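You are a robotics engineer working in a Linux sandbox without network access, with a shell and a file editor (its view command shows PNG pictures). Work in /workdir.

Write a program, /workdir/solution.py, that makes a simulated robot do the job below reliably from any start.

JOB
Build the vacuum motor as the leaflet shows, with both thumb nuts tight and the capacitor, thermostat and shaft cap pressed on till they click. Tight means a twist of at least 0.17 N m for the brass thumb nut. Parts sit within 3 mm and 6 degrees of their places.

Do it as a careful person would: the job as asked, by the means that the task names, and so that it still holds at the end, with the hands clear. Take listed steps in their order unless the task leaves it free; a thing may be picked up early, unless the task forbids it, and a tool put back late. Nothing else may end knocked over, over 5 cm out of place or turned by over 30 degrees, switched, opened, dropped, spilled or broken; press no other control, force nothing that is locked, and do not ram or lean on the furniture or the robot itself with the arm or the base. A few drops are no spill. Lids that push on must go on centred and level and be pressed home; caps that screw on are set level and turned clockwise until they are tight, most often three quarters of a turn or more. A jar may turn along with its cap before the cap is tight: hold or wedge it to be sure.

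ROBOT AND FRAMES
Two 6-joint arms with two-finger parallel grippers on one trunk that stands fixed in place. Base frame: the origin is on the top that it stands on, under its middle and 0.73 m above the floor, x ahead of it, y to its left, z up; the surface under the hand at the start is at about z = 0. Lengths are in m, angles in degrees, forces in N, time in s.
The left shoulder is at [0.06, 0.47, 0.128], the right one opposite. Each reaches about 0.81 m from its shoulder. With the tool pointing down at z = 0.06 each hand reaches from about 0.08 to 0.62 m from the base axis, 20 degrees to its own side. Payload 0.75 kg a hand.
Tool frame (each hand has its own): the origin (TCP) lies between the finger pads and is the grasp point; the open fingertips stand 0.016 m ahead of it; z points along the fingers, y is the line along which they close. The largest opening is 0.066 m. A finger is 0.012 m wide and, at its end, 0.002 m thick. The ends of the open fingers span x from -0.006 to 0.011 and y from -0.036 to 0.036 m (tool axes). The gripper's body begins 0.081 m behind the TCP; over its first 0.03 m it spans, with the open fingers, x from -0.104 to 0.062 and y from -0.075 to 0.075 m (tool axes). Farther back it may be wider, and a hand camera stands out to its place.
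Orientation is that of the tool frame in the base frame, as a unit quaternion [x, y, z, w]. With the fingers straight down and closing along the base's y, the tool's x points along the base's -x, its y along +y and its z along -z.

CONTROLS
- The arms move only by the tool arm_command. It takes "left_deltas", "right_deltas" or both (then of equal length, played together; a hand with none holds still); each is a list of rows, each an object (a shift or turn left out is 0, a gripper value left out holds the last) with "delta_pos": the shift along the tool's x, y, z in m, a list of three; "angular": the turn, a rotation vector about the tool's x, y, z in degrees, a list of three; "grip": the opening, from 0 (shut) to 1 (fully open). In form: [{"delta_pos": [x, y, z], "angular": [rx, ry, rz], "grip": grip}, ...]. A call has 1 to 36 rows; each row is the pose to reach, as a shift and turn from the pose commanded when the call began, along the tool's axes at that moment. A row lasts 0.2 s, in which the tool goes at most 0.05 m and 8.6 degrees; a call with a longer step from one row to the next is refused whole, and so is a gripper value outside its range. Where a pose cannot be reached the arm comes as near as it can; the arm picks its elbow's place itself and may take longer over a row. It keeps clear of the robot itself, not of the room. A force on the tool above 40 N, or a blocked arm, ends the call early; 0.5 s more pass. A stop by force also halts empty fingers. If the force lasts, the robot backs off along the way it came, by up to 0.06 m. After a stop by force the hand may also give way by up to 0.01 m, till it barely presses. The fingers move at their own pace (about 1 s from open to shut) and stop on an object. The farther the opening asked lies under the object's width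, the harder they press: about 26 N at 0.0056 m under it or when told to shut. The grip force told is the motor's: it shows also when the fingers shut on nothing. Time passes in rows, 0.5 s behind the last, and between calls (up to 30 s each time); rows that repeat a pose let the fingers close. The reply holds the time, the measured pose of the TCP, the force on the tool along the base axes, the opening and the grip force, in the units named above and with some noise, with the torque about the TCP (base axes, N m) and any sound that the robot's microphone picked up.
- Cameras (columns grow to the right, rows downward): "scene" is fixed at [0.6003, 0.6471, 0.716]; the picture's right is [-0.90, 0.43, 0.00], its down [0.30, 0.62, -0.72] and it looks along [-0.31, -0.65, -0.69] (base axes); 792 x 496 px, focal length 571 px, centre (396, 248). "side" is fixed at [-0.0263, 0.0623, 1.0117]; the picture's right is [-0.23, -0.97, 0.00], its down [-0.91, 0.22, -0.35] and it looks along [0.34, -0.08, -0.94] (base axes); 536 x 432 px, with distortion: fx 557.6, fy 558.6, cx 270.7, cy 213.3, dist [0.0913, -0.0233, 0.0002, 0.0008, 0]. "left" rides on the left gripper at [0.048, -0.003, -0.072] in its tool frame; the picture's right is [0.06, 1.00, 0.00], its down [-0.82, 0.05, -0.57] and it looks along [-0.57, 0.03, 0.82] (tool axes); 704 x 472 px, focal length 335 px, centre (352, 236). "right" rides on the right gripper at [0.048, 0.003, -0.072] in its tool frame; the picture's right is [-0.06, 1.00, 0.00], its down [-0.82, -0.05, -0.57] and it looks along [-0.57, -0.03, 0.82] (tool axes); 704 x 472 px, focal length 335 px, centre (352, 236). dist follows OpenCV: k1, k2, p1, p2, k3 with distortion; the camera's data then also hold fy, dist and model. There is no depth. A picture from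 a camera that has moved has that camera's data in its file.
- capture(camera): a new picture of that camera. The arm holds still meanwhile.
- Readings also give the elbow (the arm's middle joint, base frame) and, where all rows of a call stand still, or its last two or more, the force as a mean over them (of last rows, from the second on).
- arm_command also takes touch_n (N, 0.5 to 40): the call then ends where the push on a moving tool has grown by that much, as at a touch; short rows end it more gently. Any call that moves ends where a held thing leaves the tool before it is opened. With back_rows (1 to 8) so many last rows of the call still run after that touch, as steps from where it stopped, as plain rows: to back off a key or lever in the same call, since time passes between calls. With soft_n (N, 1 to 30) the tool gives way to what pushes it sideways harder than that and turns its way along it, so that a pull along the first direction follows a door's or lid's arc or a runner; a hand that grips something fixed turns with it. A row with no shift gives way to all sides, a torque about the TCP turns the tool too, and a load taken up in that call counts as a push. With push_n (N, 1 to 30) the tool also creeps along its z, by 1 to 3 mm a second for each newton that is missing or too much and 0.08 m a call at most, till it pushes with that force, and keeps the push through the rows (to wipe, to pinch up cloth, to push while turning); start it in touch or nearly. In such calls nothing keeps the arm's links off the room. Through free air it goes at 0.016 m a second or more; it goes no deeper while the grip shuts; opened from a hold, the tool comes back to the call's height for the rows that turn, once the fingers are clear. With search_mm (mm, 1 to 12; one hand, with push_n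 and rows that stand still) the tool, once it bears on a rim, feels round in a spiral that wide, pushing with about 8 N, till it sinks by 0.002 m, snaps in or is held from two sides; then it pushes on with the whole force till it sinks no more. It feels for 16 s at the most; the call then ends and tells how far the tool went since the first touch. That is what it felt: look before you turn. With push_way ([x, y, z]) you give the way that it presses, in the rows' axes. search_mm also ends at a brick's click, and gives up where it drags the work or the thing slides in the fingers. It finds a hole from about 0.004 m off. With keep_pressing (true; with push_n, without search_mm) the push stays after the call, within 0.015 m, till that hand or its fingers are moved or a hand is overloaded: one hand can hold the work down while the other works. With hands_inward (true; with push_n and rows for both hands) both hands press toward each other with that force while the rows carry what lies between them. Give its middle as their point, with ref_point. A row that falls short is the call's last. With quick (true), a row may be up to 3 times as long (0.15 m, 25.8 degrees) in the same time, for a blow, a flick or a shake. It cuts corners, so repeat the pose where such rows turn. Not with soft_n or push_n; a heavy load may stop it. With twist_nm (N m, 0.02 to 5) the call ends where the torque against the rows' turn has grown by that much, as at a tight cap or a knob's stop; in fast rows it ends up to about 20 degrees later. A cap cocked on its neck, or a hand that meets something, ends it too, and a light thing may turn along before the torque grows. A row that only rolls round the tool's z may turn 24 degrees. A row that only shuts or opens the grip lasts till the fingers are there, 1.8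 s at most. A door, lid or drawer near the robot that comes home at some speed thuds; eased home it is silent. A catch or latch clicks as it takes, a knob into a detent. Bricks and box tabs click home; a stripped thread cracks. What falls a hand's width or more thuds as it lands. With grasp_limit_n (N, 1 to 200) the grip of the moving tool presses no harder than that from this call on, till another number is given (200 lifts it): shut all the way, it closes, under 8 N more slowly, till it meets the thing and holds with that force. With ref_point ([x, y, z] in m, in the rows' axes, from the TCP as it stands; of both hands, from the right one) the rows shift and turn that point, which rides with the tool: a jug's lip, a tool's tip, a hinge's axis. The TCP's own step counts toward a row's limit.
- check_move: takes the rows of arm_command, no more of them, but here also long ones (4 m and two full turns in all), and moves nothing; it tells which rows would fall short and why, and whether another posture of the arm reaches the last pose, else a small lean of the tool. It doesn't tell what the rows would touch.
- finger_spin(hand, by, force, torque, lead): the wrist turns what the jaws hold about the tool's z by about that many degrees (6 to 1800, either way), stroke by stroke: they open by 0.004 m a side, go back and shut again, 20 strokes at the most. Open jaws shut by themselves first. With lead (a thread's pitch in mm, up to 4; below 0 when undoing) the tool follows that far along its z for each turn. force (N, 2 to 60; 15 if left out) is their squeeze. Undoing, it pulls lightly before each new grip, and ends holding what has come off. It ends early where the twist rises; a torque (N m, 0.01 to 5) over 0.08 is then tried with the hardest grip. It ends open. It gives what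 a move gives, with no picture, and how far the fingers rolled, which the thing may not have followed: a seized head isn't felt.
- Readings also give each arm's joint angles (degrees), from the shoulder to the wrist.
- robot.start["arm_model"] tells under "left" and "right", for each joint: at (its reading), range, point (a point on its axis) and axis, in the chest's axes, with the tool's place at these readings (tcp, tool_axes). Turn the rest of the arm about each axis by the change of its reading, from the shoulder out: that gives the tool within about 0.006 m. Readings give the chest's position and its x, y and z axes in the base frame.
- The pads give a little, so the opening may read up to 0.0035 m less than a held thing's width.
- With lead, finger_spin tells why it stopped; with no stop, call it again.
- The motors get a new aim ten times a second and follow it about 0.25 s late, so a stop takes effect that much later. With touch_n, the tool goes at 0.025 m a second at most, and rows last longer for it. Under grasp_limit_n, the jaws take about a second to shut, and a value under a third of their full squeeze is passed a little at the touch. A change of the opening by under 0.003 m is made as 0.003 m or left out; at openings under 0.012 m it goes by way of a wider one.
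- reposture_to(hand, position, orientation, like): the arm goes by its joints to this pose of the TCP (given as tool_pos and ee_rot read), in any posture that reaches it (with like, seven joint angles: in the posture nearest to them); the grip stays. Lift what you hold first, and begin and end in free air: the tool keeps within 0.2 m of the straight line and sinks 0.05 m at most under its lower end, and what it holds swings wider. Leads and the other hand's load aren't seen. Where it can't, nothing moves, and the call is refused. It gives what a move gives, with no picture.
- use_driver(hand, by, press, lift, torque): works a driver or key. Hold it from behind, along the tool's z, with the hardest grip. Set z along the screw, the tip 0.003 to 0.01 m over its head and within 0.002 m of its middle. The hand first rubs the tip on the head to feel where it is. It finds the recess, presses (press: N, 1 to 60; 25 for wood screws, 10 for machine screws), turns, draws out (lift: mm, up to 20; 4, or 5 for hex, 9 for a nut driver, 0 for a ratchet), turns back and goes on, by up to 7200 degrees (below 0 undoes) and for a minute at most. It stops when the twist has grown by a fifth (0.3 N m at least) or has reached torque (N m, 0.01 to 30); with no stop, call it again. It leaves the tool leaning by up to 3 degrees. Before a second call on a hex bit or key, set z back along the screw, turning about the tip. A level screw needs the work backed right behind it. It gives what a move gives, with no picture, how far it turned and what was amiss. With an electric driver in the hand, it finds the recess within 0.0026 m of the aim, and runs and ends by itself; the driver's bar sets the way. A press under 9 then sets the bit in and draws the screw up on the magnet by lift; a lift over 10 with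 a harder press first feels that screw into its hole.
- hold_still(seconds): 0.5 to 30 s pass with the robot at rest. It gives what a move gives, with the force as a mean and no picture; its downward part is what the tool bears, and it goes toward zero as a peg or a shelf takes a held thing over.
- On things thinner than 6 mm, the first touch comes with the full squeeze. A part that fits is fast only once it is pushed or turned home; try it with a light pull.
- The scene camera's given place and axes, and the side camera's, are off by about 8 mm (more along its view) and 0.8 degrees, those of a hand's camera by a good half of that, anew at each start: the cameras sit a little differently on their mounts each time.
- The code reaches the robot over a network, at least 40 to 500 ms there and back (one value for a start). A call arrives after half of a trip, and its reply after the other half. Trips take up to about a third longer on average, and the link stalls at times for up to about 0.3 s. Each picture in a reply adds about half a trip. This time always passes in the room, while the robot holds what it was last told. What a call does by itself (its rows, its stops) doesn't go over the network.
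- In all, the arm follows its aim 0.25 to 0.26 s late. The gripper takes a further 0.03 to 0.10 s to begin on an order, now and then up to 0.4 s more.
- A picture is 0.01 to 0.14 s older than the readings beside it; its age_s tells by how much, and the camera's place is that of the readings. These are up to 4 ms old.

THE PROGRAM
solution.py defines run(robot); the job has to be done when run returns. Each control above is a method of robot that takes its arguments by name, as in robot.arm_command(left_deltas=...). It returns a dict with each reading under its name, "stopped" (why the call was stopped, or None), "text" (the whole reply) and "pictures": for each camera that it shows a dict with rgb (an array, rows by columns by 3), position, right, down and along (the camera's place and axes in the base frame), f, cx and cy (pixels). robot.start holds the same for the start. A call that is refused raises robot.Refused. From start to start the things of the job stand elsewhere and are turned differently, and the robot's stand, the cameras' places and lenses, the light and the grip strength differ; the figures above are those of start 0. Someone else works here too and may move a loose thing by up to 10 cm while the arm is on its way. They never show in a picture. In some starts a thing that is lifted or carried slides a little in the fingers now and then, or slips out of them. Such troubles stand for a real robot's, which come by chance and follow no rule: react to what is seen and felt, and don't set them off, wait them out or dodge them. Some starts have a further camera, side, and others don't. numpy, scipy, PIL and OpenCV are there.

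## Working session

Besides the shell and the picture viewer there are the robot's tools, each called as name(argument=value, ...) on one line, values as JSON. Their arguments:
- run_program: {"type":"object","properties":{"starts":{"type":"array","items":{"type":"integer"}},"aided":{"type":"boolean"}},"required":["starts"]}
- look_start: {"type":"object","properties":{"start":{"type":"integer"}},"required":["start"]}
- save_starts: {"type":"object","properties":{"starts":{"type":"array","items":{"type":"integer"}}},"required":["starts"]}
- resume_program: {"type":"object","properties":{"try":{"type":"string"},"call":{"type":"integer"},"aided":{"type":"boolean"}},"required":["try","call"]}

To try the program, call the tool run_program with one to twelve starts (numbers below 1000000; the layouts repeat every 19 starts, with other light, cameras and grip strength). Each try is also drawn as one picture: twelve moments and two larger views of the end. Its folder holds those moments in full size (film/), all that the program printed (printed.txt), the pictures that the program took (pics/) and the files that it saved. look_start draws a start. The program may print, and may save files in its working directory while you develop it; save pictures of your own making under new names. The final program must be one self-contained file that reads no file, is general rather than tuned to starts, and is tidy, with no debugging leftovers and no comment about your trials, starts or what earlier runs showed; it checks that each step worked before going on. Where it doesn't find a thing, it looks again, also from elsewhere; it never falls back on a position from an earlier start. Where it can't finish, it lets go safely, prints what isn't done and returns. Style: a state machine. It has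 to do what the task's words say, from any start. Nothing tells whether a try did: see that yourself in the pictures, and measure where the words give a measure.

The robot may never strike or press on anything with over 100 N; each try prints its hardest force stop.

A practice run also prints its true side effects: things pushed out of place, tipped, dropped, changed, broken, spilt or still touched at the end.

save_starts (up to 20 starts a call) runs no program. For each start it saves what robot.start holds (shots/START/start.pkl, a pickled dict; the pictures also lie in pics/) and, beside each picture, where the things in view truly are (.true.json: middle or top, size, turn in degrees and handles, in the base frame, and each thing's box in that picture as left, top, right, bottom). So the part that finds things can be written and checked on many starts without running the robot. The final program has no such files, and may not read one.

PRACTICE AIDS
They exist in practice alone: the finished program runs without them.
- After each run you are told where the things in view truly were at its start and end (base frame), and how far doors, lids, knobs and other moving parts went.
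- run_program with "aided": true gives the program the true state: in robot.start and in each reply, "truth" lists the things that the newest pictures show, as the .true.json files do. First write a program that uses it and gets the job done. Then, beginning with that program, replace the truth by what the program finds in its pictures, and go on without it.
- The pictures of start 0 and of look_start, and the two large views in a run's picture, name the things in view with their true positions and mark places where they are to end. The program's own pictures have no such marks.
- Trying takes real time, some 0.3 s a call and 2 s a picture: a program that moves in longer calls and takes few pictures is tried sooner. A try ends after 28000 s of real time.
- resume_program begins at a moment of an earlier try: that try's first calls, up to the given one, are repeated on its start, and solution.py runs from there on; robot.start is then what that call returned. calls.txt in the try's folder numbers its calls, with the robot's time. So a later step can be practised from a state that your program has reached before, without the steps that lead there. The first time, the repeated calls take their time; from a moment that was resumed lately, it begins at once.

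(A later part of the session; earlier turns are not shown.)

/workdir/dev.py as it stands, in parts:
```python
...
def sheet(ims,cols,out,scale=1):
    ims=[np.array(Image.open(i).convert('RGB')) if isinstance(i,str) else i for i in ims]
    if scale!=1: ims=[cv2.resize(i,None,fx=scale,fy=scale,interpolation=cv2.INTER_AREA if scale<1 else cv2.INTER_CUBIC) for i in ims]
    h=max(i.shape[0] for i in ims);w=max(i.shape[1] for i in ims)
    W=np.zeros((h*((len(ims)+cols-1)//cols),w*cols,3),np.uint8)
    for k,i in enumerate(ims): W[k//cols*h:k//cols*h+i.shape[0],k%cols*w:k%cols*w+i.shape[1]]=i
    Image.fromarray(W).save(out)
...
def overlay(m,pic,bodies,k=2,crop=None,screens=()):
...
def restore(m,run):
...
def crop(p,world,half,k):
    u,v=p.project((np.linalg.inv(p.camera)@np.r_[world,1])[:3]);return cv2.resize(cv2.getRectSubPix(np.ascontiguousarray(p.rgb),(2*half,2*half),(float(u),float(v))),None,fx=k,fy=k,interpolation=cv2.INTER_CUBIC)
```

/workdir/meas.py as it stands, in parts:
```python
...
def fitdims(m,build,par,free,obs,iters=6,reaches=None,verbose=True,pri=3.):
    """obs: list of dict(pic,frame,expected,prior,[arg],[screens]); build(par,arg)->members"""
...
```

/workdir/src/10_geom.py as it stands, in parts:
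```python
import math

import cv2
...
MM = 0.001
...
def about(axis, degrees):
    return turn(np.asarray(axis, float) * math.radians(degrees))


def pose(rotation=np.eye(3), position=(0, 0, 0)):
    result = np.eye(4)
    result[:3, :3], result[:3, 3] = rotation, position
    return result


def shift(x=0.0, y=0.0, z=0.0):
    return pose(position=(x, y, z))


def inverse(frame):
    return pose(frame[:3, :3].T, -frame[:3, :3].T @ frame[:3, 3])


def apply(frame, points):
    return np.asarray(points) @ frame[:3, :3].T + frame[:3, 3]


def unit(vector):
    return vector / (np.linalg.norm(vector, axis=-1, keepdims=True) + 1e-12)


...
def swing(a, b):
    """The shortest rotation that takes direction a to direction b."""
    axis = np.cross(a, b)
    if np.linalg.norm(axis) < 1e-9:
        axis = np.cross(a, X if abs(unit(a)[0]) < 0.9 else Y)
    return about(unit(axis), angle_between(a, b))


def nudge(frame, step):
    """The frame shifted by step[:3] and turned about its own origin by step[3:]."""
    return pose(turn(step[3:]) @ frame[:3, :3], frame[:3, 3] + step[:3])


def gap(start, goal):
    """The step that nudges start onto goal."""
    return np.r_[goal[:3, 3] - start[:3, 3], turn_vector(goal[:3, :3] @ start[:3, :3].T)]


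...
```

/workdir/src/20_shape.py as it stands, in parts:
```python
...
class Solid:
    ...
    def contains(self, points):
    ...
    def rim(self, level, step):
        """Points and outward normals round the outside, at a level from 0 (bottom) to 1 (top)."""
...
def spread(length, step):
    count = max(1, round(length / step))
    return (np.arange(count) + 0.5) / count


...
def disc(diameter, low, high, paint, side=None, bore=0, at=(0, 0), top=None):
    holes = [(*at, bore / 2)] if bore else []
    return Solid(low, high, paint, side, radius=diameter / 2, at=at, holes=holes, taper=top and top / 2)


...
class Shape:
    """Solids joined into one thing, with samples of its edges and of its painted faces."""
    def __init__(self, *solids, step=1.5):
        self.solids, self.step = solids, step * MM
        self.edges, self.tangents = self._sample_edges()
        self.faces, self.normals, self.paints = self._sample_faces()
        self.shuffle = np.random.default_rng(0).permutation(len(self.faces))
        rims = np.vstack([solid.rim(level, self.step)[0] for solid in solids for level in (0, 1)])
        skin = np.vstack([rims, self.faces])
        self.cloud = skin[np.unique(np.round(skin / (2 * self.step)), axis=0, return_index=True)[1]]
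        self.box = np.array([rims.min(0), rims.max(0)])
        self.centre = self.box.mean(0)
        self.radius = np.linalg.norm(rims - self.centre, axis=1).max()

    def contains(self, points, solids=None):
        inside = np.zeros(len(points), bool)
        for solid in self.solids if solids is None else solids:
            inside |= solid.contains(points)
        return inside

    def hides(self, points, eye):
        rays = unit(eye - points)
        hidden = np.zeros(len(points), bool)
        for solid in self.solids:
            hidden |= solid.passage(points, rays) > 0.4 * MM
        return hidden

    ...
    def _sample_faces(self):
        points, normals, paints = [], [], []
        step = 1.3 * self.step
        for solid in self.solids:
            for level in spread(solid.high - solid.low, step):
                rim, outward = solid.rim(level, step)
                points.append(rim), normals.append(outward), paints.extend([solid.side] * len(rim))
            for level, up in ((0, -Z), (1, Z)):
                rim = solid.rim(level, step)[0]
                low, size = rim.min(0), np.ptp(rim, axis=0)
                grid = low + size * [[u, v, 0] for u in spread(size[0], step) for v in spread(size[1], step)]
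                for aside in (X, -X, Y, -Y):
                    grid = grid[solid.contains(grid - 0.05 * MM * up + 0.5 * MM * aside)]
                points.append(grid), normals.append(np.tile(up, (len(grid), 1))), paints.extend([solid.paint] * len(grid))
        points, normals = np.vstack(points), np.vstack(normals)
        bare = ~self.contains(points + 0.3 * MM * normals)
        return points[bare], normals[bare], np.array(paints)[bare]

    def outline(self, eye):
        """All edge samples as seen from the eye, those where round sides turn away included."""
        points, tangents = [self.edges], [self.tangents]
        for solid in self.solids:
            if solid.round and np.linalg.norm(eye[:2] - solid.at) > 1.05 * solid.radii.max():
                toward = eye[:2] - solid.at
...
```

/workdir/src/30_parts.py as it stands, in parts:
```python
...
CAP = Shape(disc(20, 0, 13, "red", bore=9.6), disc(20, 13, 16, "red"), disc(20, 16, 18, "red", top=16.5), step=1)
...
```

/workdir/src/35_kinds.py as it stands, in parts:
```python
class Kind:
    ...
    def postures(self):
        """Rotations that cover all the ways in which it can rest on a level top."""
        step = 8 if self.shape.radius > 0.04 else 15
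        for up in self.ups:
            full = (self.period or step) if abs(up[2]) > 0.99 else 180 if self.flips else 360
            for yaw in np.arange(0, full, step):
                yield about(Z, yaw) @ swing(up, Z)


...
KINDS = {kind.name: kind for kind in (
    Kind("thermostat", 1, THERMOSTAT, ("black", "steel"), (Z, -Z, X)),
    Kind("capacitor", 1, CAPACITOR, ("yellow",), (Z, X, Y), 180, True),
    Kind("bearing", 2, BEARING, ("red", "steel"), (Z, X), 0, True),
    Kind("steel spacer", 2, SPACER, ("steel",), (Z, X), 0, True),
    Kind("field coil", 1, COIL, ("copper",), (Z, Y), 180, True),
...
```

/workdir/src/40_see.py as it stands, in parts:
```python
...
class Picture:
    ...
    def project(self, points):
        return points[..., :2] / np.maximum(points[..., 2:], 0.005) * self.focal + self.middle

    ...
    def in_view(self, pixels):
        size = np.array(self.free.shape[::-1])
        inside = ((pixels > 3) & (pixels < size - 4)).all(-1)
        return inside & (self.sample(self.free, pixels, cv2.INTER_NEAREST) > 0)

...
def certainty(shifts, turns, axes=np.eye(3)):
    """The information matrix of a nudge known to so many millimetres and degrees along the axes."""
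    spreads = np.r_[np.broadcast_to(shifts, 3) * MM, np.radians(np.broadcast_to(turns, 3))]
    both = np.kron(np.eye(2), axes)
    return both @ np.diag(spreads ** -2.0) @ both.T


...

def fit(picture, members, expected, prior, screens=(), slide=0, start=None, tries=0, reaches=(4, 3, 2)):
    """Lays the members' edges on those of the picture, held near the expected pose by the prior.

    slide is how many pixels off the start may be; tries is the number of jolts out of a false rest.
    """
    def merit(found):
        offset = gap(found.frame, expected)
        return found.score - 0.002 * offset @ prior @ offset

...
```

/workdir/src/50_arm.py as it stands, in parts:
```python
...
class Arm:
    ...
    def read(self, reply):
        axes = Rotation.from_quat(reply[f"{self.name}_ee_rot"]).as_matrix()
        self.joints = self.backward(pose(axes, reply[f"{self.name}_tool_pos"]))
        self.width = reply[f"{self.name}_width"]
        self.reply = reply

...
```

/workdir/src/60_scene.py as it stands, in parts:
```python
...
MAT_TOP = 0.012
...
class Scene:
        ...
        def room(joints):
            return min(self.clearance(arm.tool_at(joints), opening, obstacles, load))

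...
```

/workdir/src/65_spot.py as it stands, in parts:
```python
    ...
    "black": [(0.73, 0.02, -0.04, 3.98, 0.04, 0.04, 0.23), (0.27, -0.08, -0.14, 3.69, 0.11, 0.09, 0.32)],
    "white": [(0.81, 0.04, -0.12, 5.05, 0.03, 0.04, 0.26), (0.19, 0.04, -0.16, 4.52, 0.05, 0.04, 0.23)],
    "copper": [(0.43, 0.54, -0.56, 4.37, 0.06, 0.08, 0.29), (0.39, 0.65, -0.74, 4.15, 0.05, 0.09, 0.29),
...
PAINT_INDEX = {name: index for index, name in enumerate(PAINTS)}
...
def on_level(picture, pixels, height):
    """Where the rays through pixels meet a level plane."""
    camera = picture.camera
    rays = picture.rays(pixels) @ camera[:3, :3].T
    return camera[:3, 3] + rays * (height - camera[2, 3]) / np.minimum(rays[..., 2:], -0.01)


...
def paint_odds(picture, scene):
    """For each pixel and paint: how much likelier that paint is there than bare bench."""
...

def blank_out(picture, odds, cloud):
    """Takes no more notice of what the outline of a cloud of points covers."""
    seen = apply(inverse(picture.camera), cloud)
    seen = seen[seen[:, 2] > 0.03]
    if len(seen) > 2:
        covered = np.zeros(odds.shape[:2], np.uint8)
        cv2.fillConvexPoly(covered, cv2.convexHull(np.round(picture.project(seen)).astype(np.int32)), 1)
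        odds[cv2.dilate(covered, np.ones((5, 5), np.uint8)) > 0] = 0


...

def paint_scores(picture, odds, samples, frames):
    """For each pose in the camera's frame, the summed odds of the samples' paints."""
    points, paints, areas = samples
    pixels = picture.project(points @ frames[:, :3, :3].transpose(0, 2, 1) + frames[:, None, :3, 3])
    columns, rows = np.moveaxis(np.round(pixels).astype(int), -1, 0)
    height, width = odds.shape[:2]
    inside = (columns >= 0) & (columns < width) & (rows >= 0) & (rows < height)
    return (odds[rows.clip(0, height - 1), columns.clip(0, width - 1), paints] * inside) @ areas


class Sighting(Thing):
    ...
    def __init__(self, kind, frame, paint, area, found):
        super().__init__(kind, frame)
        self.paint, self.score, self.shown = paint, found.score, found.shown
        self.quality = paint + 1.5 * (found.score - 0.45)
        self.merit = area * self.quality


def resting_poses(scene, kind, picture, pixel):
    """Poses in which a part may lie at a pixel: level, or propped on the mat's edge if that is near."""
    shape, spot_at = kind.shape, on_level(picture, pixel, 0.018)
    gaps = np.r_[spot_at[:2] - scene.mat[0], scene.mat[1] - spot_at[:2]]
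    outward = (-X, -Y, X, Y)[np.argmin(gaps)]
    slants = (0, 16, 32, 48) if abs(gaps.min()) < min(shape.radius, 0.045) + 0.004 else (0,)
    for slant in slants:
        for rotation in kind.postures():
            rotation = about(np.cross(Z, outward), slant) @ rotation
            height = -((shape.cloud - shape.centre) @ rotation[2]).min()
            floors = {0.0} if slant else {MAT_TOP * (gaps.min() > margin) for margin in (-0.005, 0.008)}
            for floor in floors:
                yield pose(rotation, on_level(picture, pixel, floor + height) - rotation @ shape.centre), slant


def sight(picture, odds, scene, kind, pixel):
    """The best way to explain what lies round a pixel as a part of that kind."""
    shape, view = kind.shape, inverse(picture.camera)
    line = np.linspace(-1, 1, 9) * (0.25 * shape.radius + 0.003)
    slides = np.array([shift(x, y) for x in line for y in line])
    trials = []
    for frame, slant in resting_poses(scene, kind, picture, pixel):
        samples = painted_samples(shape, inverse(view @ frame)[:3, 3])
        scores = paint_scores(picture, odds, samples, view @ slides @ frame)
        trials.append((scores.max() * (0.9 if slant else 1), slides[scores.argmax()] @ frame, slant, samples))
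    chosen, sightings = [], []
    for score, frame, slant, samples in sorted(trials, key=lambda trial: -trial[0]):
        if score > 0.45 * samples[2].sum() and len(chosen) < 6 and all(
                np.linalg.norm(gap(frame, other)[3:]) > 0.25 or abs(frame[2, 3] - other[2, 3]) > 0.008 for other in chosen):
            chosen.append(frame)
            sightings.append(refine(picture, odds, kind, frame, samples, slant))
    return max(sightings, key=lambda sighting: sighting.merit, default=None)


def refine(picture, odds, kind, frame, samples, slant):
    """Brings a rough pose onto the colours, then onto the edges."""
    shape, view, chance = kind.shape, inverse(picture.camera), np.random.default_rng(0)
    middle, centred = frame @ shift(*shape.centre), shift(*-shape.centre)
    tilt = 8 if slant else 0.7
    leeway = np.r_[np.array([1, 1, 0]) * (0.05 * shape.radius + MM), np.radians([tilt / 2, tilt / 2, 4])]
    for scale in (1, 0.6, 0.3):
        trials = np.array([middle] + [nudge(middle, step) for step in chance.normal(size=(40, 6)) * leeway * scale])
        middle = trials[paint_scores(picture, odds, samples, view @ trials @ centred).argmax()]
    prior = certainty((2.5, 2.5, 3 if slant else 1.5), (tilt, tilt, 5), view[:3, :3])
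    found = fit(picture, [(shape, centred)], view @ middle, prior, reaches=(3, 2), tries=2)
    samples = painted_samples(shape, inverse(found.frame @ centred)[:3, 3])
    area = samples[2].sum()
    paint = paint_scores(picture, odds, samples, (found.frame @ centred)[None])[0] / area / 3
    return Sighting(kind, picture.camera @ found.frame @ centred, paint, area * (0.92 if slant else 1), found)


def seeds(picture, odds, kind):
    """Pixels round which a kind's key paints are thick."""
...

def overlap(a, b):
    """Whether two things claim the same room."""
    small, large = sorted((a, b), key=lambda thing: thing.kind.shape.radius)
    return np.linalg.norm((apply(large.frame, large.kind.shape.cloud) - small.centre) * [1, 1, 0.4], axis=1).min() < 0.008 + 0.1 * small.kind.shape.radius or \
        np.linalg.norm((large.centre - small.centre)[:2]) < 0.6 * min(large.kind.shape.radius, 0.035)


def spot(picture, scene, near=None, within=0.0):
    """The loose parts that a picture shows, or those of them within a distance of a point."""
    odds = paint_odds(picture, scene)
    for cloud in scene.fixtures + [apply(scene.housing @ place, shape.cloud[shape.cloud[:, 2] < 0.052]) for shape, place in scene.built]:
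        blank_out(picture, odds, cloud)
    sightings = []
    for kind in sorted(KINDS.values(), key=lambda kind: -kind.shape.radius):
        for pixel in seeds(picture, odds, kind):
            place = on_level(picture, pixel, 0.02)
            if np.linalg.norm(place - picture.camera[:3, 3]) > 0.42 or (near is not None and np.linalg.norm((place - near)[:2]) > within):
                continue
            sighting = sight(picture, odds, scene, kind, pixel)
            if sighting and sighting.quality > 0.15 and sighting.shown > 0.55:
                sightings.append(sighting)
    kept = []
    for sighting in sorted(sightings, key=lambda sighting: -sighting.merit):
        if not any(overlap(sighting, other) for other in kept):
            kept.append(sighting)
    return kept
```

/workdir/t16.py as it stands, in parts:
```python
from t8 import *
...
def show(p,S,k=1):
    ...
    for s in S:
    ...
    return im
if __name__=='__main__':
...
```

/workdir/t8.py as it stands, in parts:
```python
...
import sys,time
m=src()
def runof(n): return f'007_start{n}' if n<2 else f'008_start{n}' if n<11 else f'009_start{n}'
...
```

View /workdir/v/a.png

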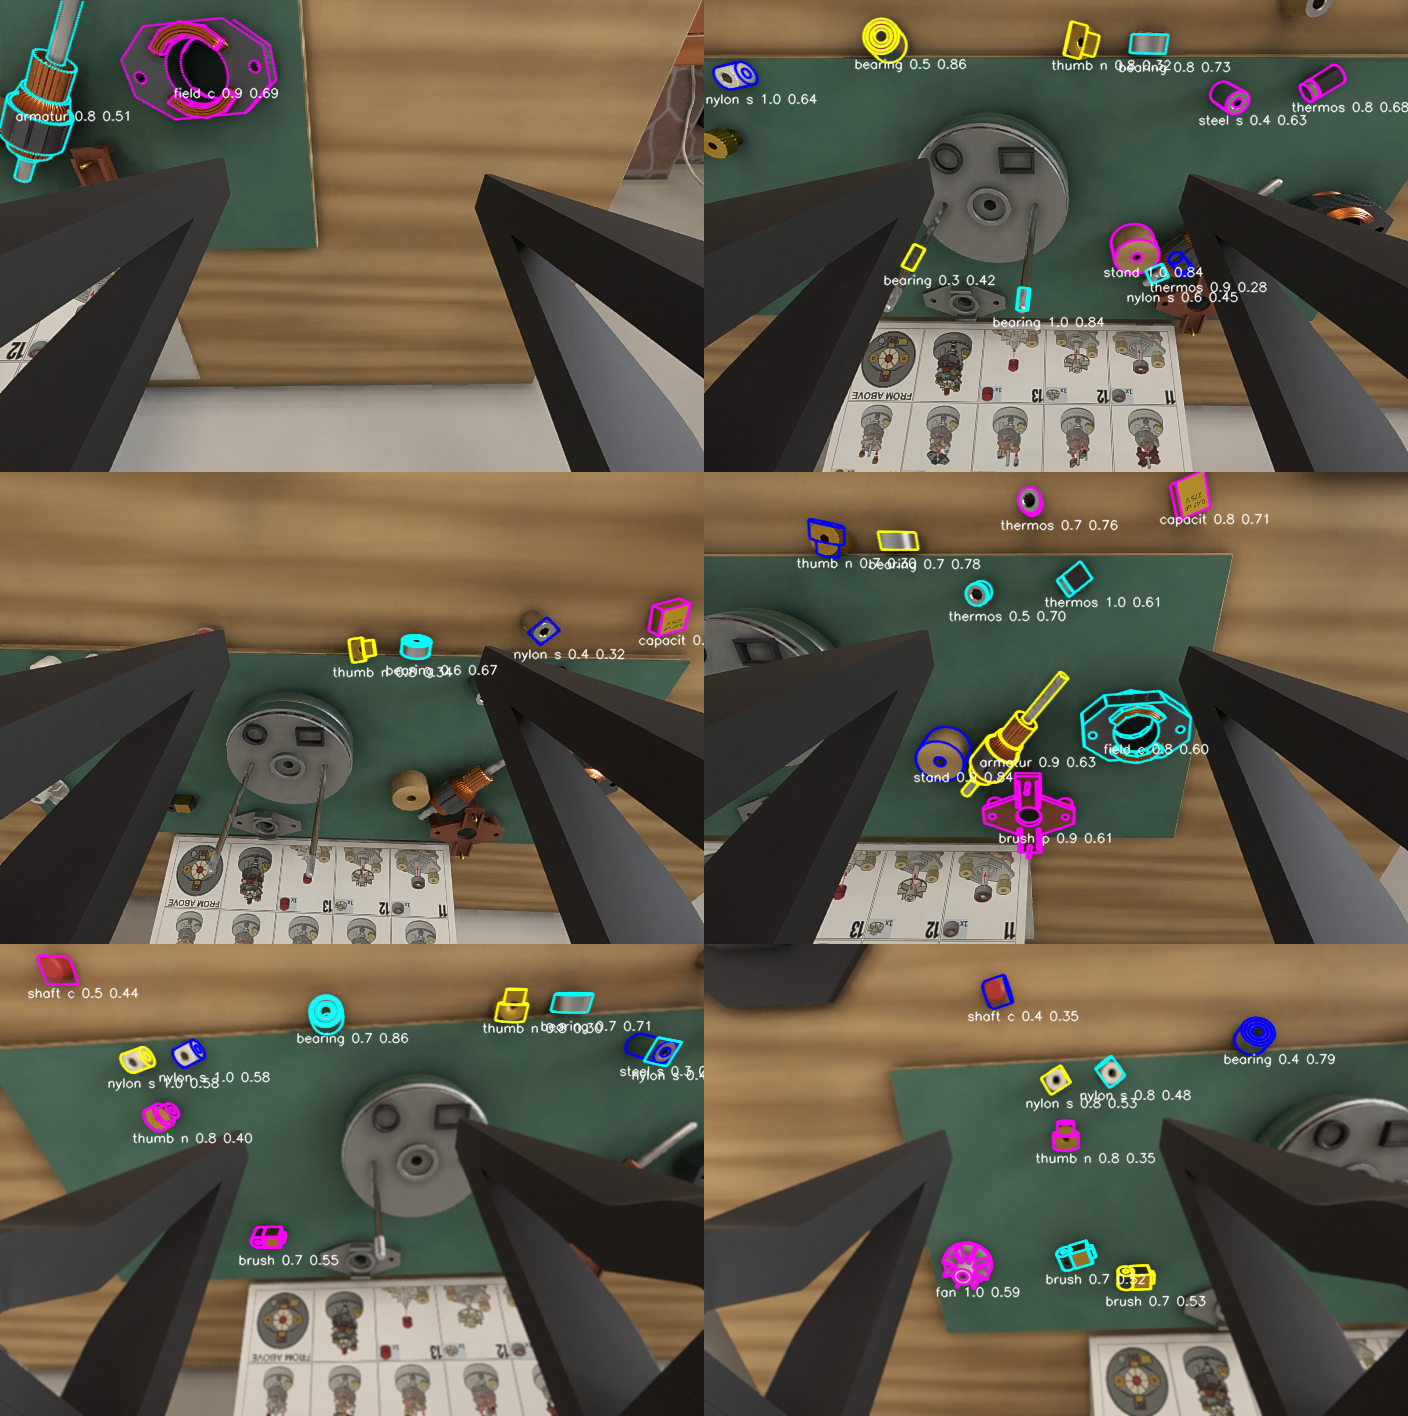

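```bash
cd /workdir && python3 - <<'E'
p='/workdir/src/20_shape.py';s=open(p).read()
s=s.replace('''                points.append(grid), normals.append(np.tile(up, (len(grid), 1))), paints.extend([solid.paint] * len(grid))
        points, normals = np.vstack(points), np.vstack(normals)
        bare = ~self.contains(points + 0.3 * MM * normals)
        return points[bare], normals[bare], np.array(paints)[bare]
''','''                points.append(grid), normals.append(np.tile(up, (len(grid), 1))), paints.extend([solid.paint] * len(grid))
                for x, y, radius in solid.holes[solid.holes[:, 2] < 0.006]:
                    line = (2 * spread(2 * radius, step) - 1) * radius
                    mouth = np.array([[x + u, y + v, low[2]] for u in line for v in line if math.hypot(u, v) < 0.8 * radius])
                    if not self.contains([x + radius + MM, y, low[2]] + 0.3 * MM * up[None])[0]:
                        points.append(mouth), normals.append(np.tile(up, (len(mouth), 1))), paints.extend(["hole"] * len(mouth))
        points, normals = np.vstack(points), np.vstack(normals)
        bare = ~self.contains(points + 0.3 * MM * normals)
        return points[bare], normals[bare], np.array(paints)[bare]
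''')
s=s.replace('''        rims = np.vstack([solid.rim(level, self.step)[0] for solid in solids for level in (0, 1)])
''','''        self.pieces = [np.vstack([solid.rim(level, self.step)[0] for level in (0, 1)]) for solid in solids]
        rims = np.vstack(self.pieces)
''')
open(p,'w').write(s)
p='/workdir/src/10_geom.py';s=open(p).read()
s=s.replace('import math\n','import functools\nimport math\n');open(p,'w').write(s)
p='/workdir/src/35_kinds.py';s=open(p).read()
s=s.replace('''        """Rotations that cover all the ways in which it can rest on a level top."""
        step = 8 if self.shape.radius > 0.04 else 15
        for up in self.ups:
            full = (self.period or step) if abs(up[2]) > 0.99 else 180 if self.flips else 360
            for yaw in np.arange(0, full, step):
                yield about(Z, yaw) @ swing(up, Z)
''','''        """For each way in which it can rest on a level top, rotations that cover its headings."""
        step = 9 if self.shape.radius > 0.04 else 18
        for up in self.ups:
            full = (self.period or step) if abs(up[2]) > 0.99 else 180 if self.flips else 360
            yield [about(Z, yaw) @ swing(up, Z) for yaw in np.arange(0, full, step)]
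''')
open(p,'w').write(s)
p='/workdir/src/65_spot.py';s=open(p).read()
s=s.replace('''    "white": [''','''    "hole": [(0.6, 0.02, -0.10, 3.60, 0.10, 0.10, 0.40), (0.4, 0.15, -0.35, 3.80, 0.20, 0.25, 0.40)],
    "white": [''')
a=s.index('def blank_out');b=s.index('def paint_scores')
s=s[:a]+'''def blank_out(picture, odds, clouds, frame=np.eye(4)):
    """Takes no more notice of what the outlines of clouds of points cover."""
    covered = np.zeros(odds.shape[:2], np.uint8)
    for cloud in clouds:
        seen = apply(inverse(picture.camera) @ frame, cloud)
        seen = seen[seen[:, 2] > 0.03]
        if len(seen) > 2:
            cv2.fillConvexPoly(covered, cv2.convexHull(np.round(picture.project(seen)).astype(np.int32)), 1)
    odds[cv2.dilate(covered, np.ones((7, 7), np.uint8)) > 0] = 0


def painted_samples(shape, frame):
    """Face samples in sight of the camera, their paints, and the square millimetres that each stands for."""
    return samples_towards(shape, tuple(np.round(5 * unit(inverse(frame)[:3, 3] - shape.centre))))


@functools.lru_cache(maxsize=None)
def samples_towards(shape, way):
    every, way = max(1, len(shape.faces) // 330), unit(np.array(way))
    index = shape.shuffle[::every]
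    index = index[shape.normals[index] @ way > 0.1]
    index = index[~shape.hides(shape.faces[index], shape.centre + 0.25 * way)]
    paints = np.array([PAINT_INDEX[paint] for paint in shape.paints[index]])
    return shape.faces[index], paints, shape.normals[index] @ way * every * (1.3 * shape.step / MM) ** 2


'''+s[b:]
s=s.replace('''        self.quality = paint + 1.5 * (found.score - 0.45)
        self.merit = area * self.quality''','''        self.quality = paint + 2.5 * (found.score - 0.45)
        self.merit = math.sqrt(area) * self.quality''')
a=s.index('def resting_poses');b=s.index('def refine')
s=s[:a]+'''def resting_poses(scene, kind, picture, pixel):
    """Groups of like poses in which a part may lie at a pixel: level, or propped on the mat's edge if that is near."""
    shape, place, camera = kind.shape, on_level(picture, pixel, 0.018), picture.camera[:3, 3]
    gaps = np.r_[place[:2] - scene.mat[0], scene.mat[1] - place[:2]]
    hinge = np.cross(Z, (-X, -Y, X, Y)[np.argmin(gaps)])
    props = [(0, floor) for floor in {MAT_TOP * (gaps.min() > margin) for margin in (-0.005, 0.008)}]
    if abs(gaps.min()) < min(shape.radius, 0.045) + 0.003:
        props += [(slant, 0) for slant in (16, 32, 48)]
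    for rotations in kind.postures():
        for slant, floor in props:
            group = []
            for rotation in about(hinge, slant) @ rotations:
                height = floor - ((shape.cloud - shape.centre) @ rotation[2]).min()
                centre = camera + (place - camera) * (height - camera[2]) / (place[2] - camera[2])
                group.append(pose(rotation, centre - rotation @ shape.centre))
            yield group, slant


def sight(picture, odds, scene, kind, pixel):
    """The best way to explain what lies round a pixel as a part of that kind."""
    shape, view = kind.shape, inverse(picture.camera)
    line = np.linspace(-1, 1, 7) * (0.25 * shape.radius + 0.003)
    slides = np.array([shift(x, y) for x in line for y in line])
    rough = []
    for group, slant in resting_poses(scene, kind, picture, pixel):
        trials = []
        for frame in group:
            samples = painted_samples(shape, view @ frame)
            scores = paint_scores(picture, odds, samples, view @ slides @ frame) / samples[2].sum()
            trials.append((scores.max(), slides[scores.argmax()] @ frame, slant))
        trials.sort(key=lambda trial: -trial[0])
        rough += trials[:1] + [trial for trial in trials if np.linalg.norm(gap(trial[1], trials[0][1])[3:]) > 0.7][:not slant]
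    least = max(0.5, 0.55 * max(trial[0] for trial in rough))
    sightings = [refine(picture, odds, kind, frame, slant) for score, frame, slant in rough if score > least]
    return max(sightings, key=lambda sighting: sighting.merit, default=None)


'''+s[b:]
s=s.replace('def refine(picture, odds, kind, frame, samples, slant):','def refine(picture, odds, kind, frame, slant):')
s=s.replace('''    tilt = 8 if slant else 0.7
''','''    samples, tilt = painted_samples(shape, view @ frame), 8 if slant else 0.7
''')
s=s.replace('''        trials = np.array([middle] + [nudge(middle, step) for step in chance.normal(size=(40, 6)) * leeway * scale])
''','''        steps = np.vstack([np.zeros(6), chance.normal(size=(40, 6)) * leeway * scale])
        trials = np.tile(middle, (len(steps), 1, 1))
        trials[:, :3, :3] = Rotation.from_rotvec(steps[:, 3:]).as_matrix() @ middle[:3, :3]
        trials[:, :3, 3] += steps[:, :3]
''')
s=s.replace('reaches=(3, 2), tries=2)','reaches=(4, 3, 2))')
s=s.replace('painted_samples(shape, inverse(found.frame @ centred)[:3, 3])','painted_samples(shape, found.frame @ centred)')
s=s.replace('area * (0.92 if slant else 1)','area * (0.8 if slant else 1)')
a=s.index('def overlap')
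s=s[:a]+'''def overlap(a, b):
    """Whether two things claim the same room."""
    small, large = sorted((a, b), key=lambda thing: thing.kind.shape.radius)
    away = (apply(large.frame, large.kind.shape.cloud) - small.centre) * [1, 1, 0.5]
    return np.linalg.norm(away, axis=1).min() < 0.009 or np.linalg.norm((large.centre - small.centre)[:2]) < 0.018


def spot(picture, scene, near=None, within=0.0):
    """The loose parts that a picture shows, or those of them within a distance of a point."""
    odds = paint_odds(picture, scene)
    blank_out(picture, odds, scene.fixtures)
    for shape, place in scene.built:
        blank_out(picture, odds, shape.pieces, scene.housing @ place)
    kept = []
    for large in (True, False):
        sightings = []
        for kind in [kind for kind in KINDS.values() if (kind.shape.radius > 0.03) == large]:
            for pixel in seeds(picture, odds, kind):
                place = on_level(picture, pixel, 0.02)
                close = near is None or np.linalg.norm((place - near)[:2]) < within + kind.shape.radius
                if close and np.linalg.norm(place - picture.camera[:3, 3]) < 0.42:
                    sightings.append(sight(picture, odds, scene, kind, pixel))
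        for sighting in sorted(filter(None, sightings), key=lambda sighting: -sighting.merit):
            if sighting.quality > 0.35 and sighting.shown > 0.55 and not any(overlap(sighting, other) for other in kept):
                kept.append(sighting)
                blank_out(picture, odds, sighting.kind.shape.pieces, sighting.frame)
    return kept
'''
open(p,'w').write(s)
E
python3 t16.py 8 1 4 5 7 12 15
```

```text
[ 0.2134  0.5136 -0.3877  0.3672]
1 1.8
4 5.3
5 2.2
7 3.9
12 4.0
15 4.0
```

View /workdir/v/a.png

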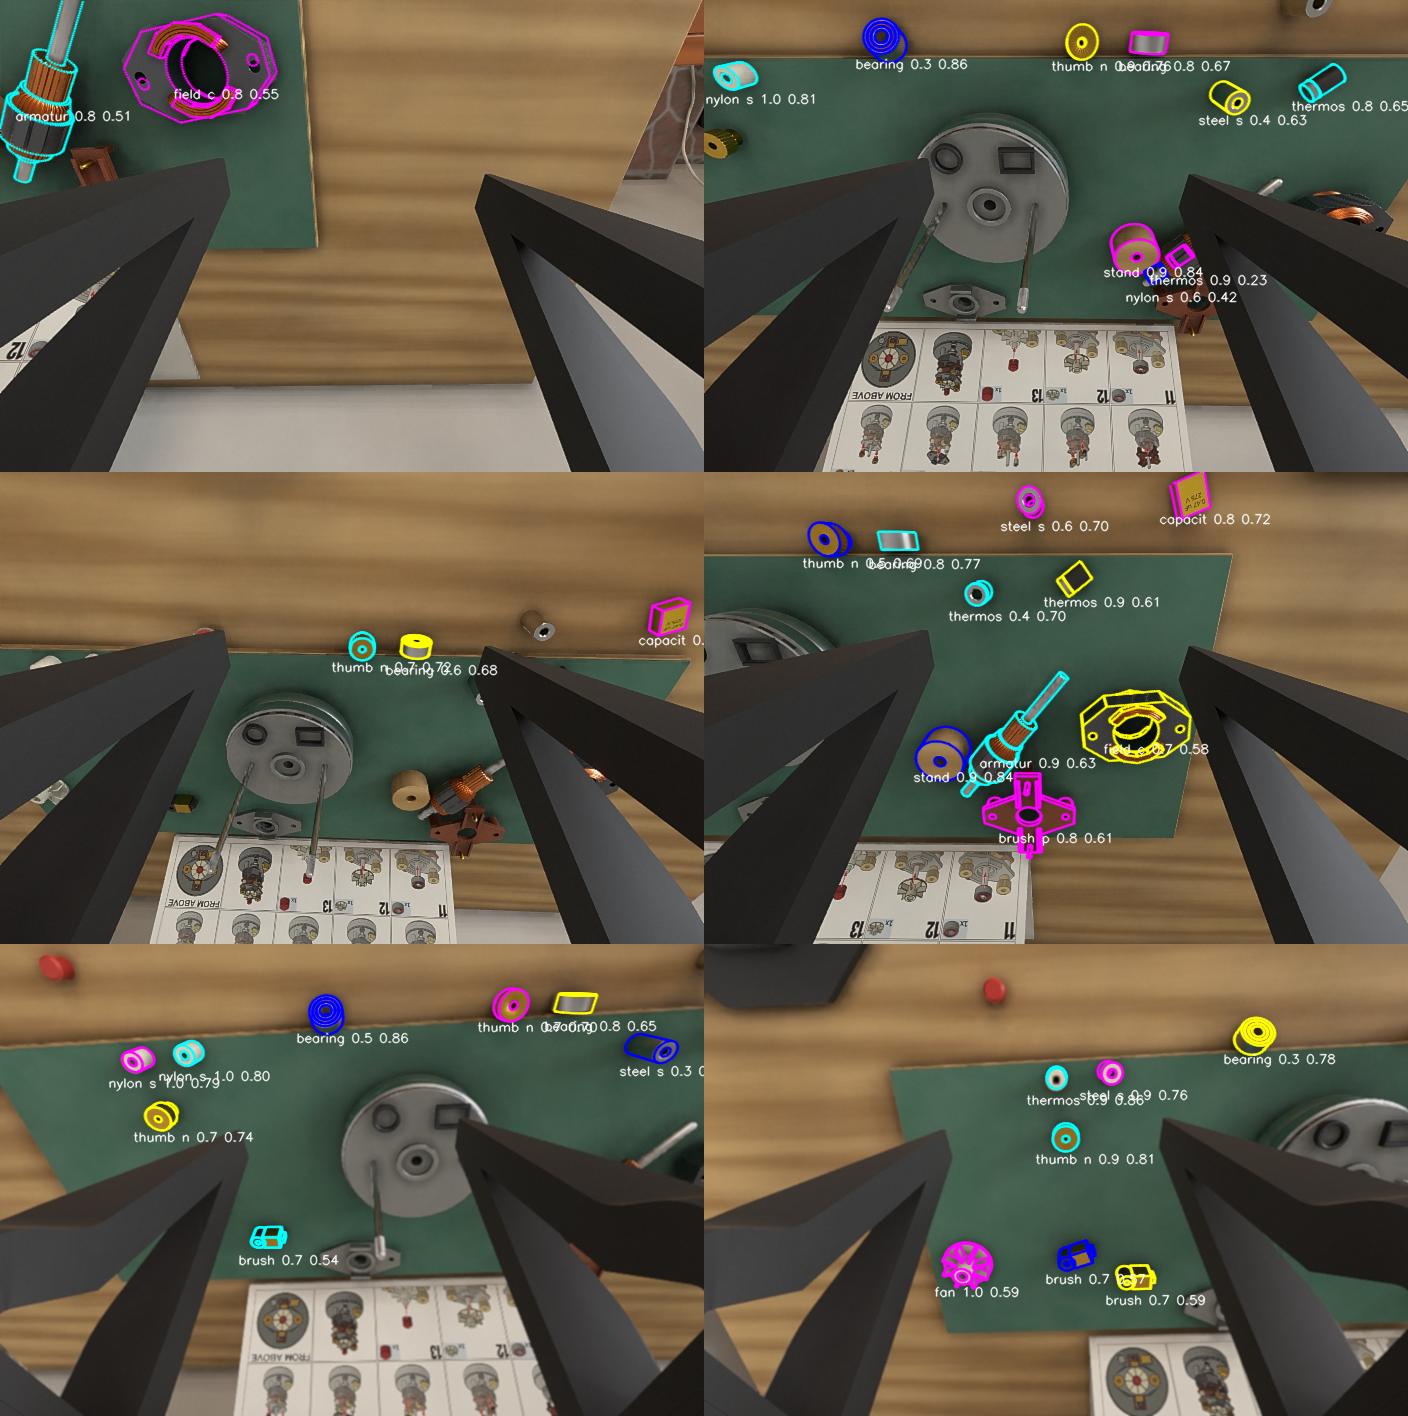

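```bash
cd /workdir && cat > t17.py <<'E'
from t8 import *
from meas import fitdims
I=np.eye(4);obs=[]
build=lambda q,a:[(m.Shape(m.disc(q['d'],0,q['h'],'red'),step=1),I)]
par=dict(d=17,h=15)
for n,xy,z in((0,(.23,-.38),.012),(2,(.22,-.2),.012),(3,(.2,-.24),0),(7,(.24,-.29),.012),(8,(.16,-.29),0),(9,(.32,-.25),.012),(11,(.26,-.34),.012),(12,(.2,-.3),0),(13,(.18,-.24),.012)):
    sc,P=restore(m,runof(n))
    for p in P[15:23]:
        C=p.camera;ex=m.inverse(C)@m.shift(*xy,z)
        if not p.in_view(p.project(m.apply(ex,m.CAP.cloud))).all() or ex[2,3]>.34: continue
        l=np.log(cv2.GaussianBlur(p.rgb.astype('f'),(0,0),3)+10);r=l[...,0]-l[...,1];u,v=p.project(ex[:3,3]).astype(int);w=r[max(v-25,0):v+25,max(u-25,0):u+25]
        vv,uu=np.nonzero(w>.6)
        if len(vv)<30: continue
        c=m.on_level(p,[uu.mean()+max(u-25,0),vv.mean()+max(v-25,0)],z+.008);ex=m.inverse(C)@m.shift(c[0],c[1],z)
        obs.append(dict(pic=p,frame=ex,expected=ex,prior=m.certainty((3,3,.5),(.3,.3,1),C[:3,:3].T)))
par=fitdims(m,build,par,list(par),obs,iters=7,reaches=[4,3,3,3,2,2,2]);print(len(obs))
out=[overlay(m,o['pic'],[(build(par,0),o['frame'])],6,crop=240) for o in obs[:12]]
sc,P=restore(m,runof(6))
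for p in P[15:23]:
    if p.in_view(p.project(m.apply(m.inverse(p.camera),[(.14,-.29,.008)]))).all(): out.append(crop(p,(.14,-.29,.008),20,6))
sheet(out,6,'v/a.png')
E
python3 t17.py
```

```text
score 0.722 d=17.24(0.04) h=12.25(0.12)
32
```

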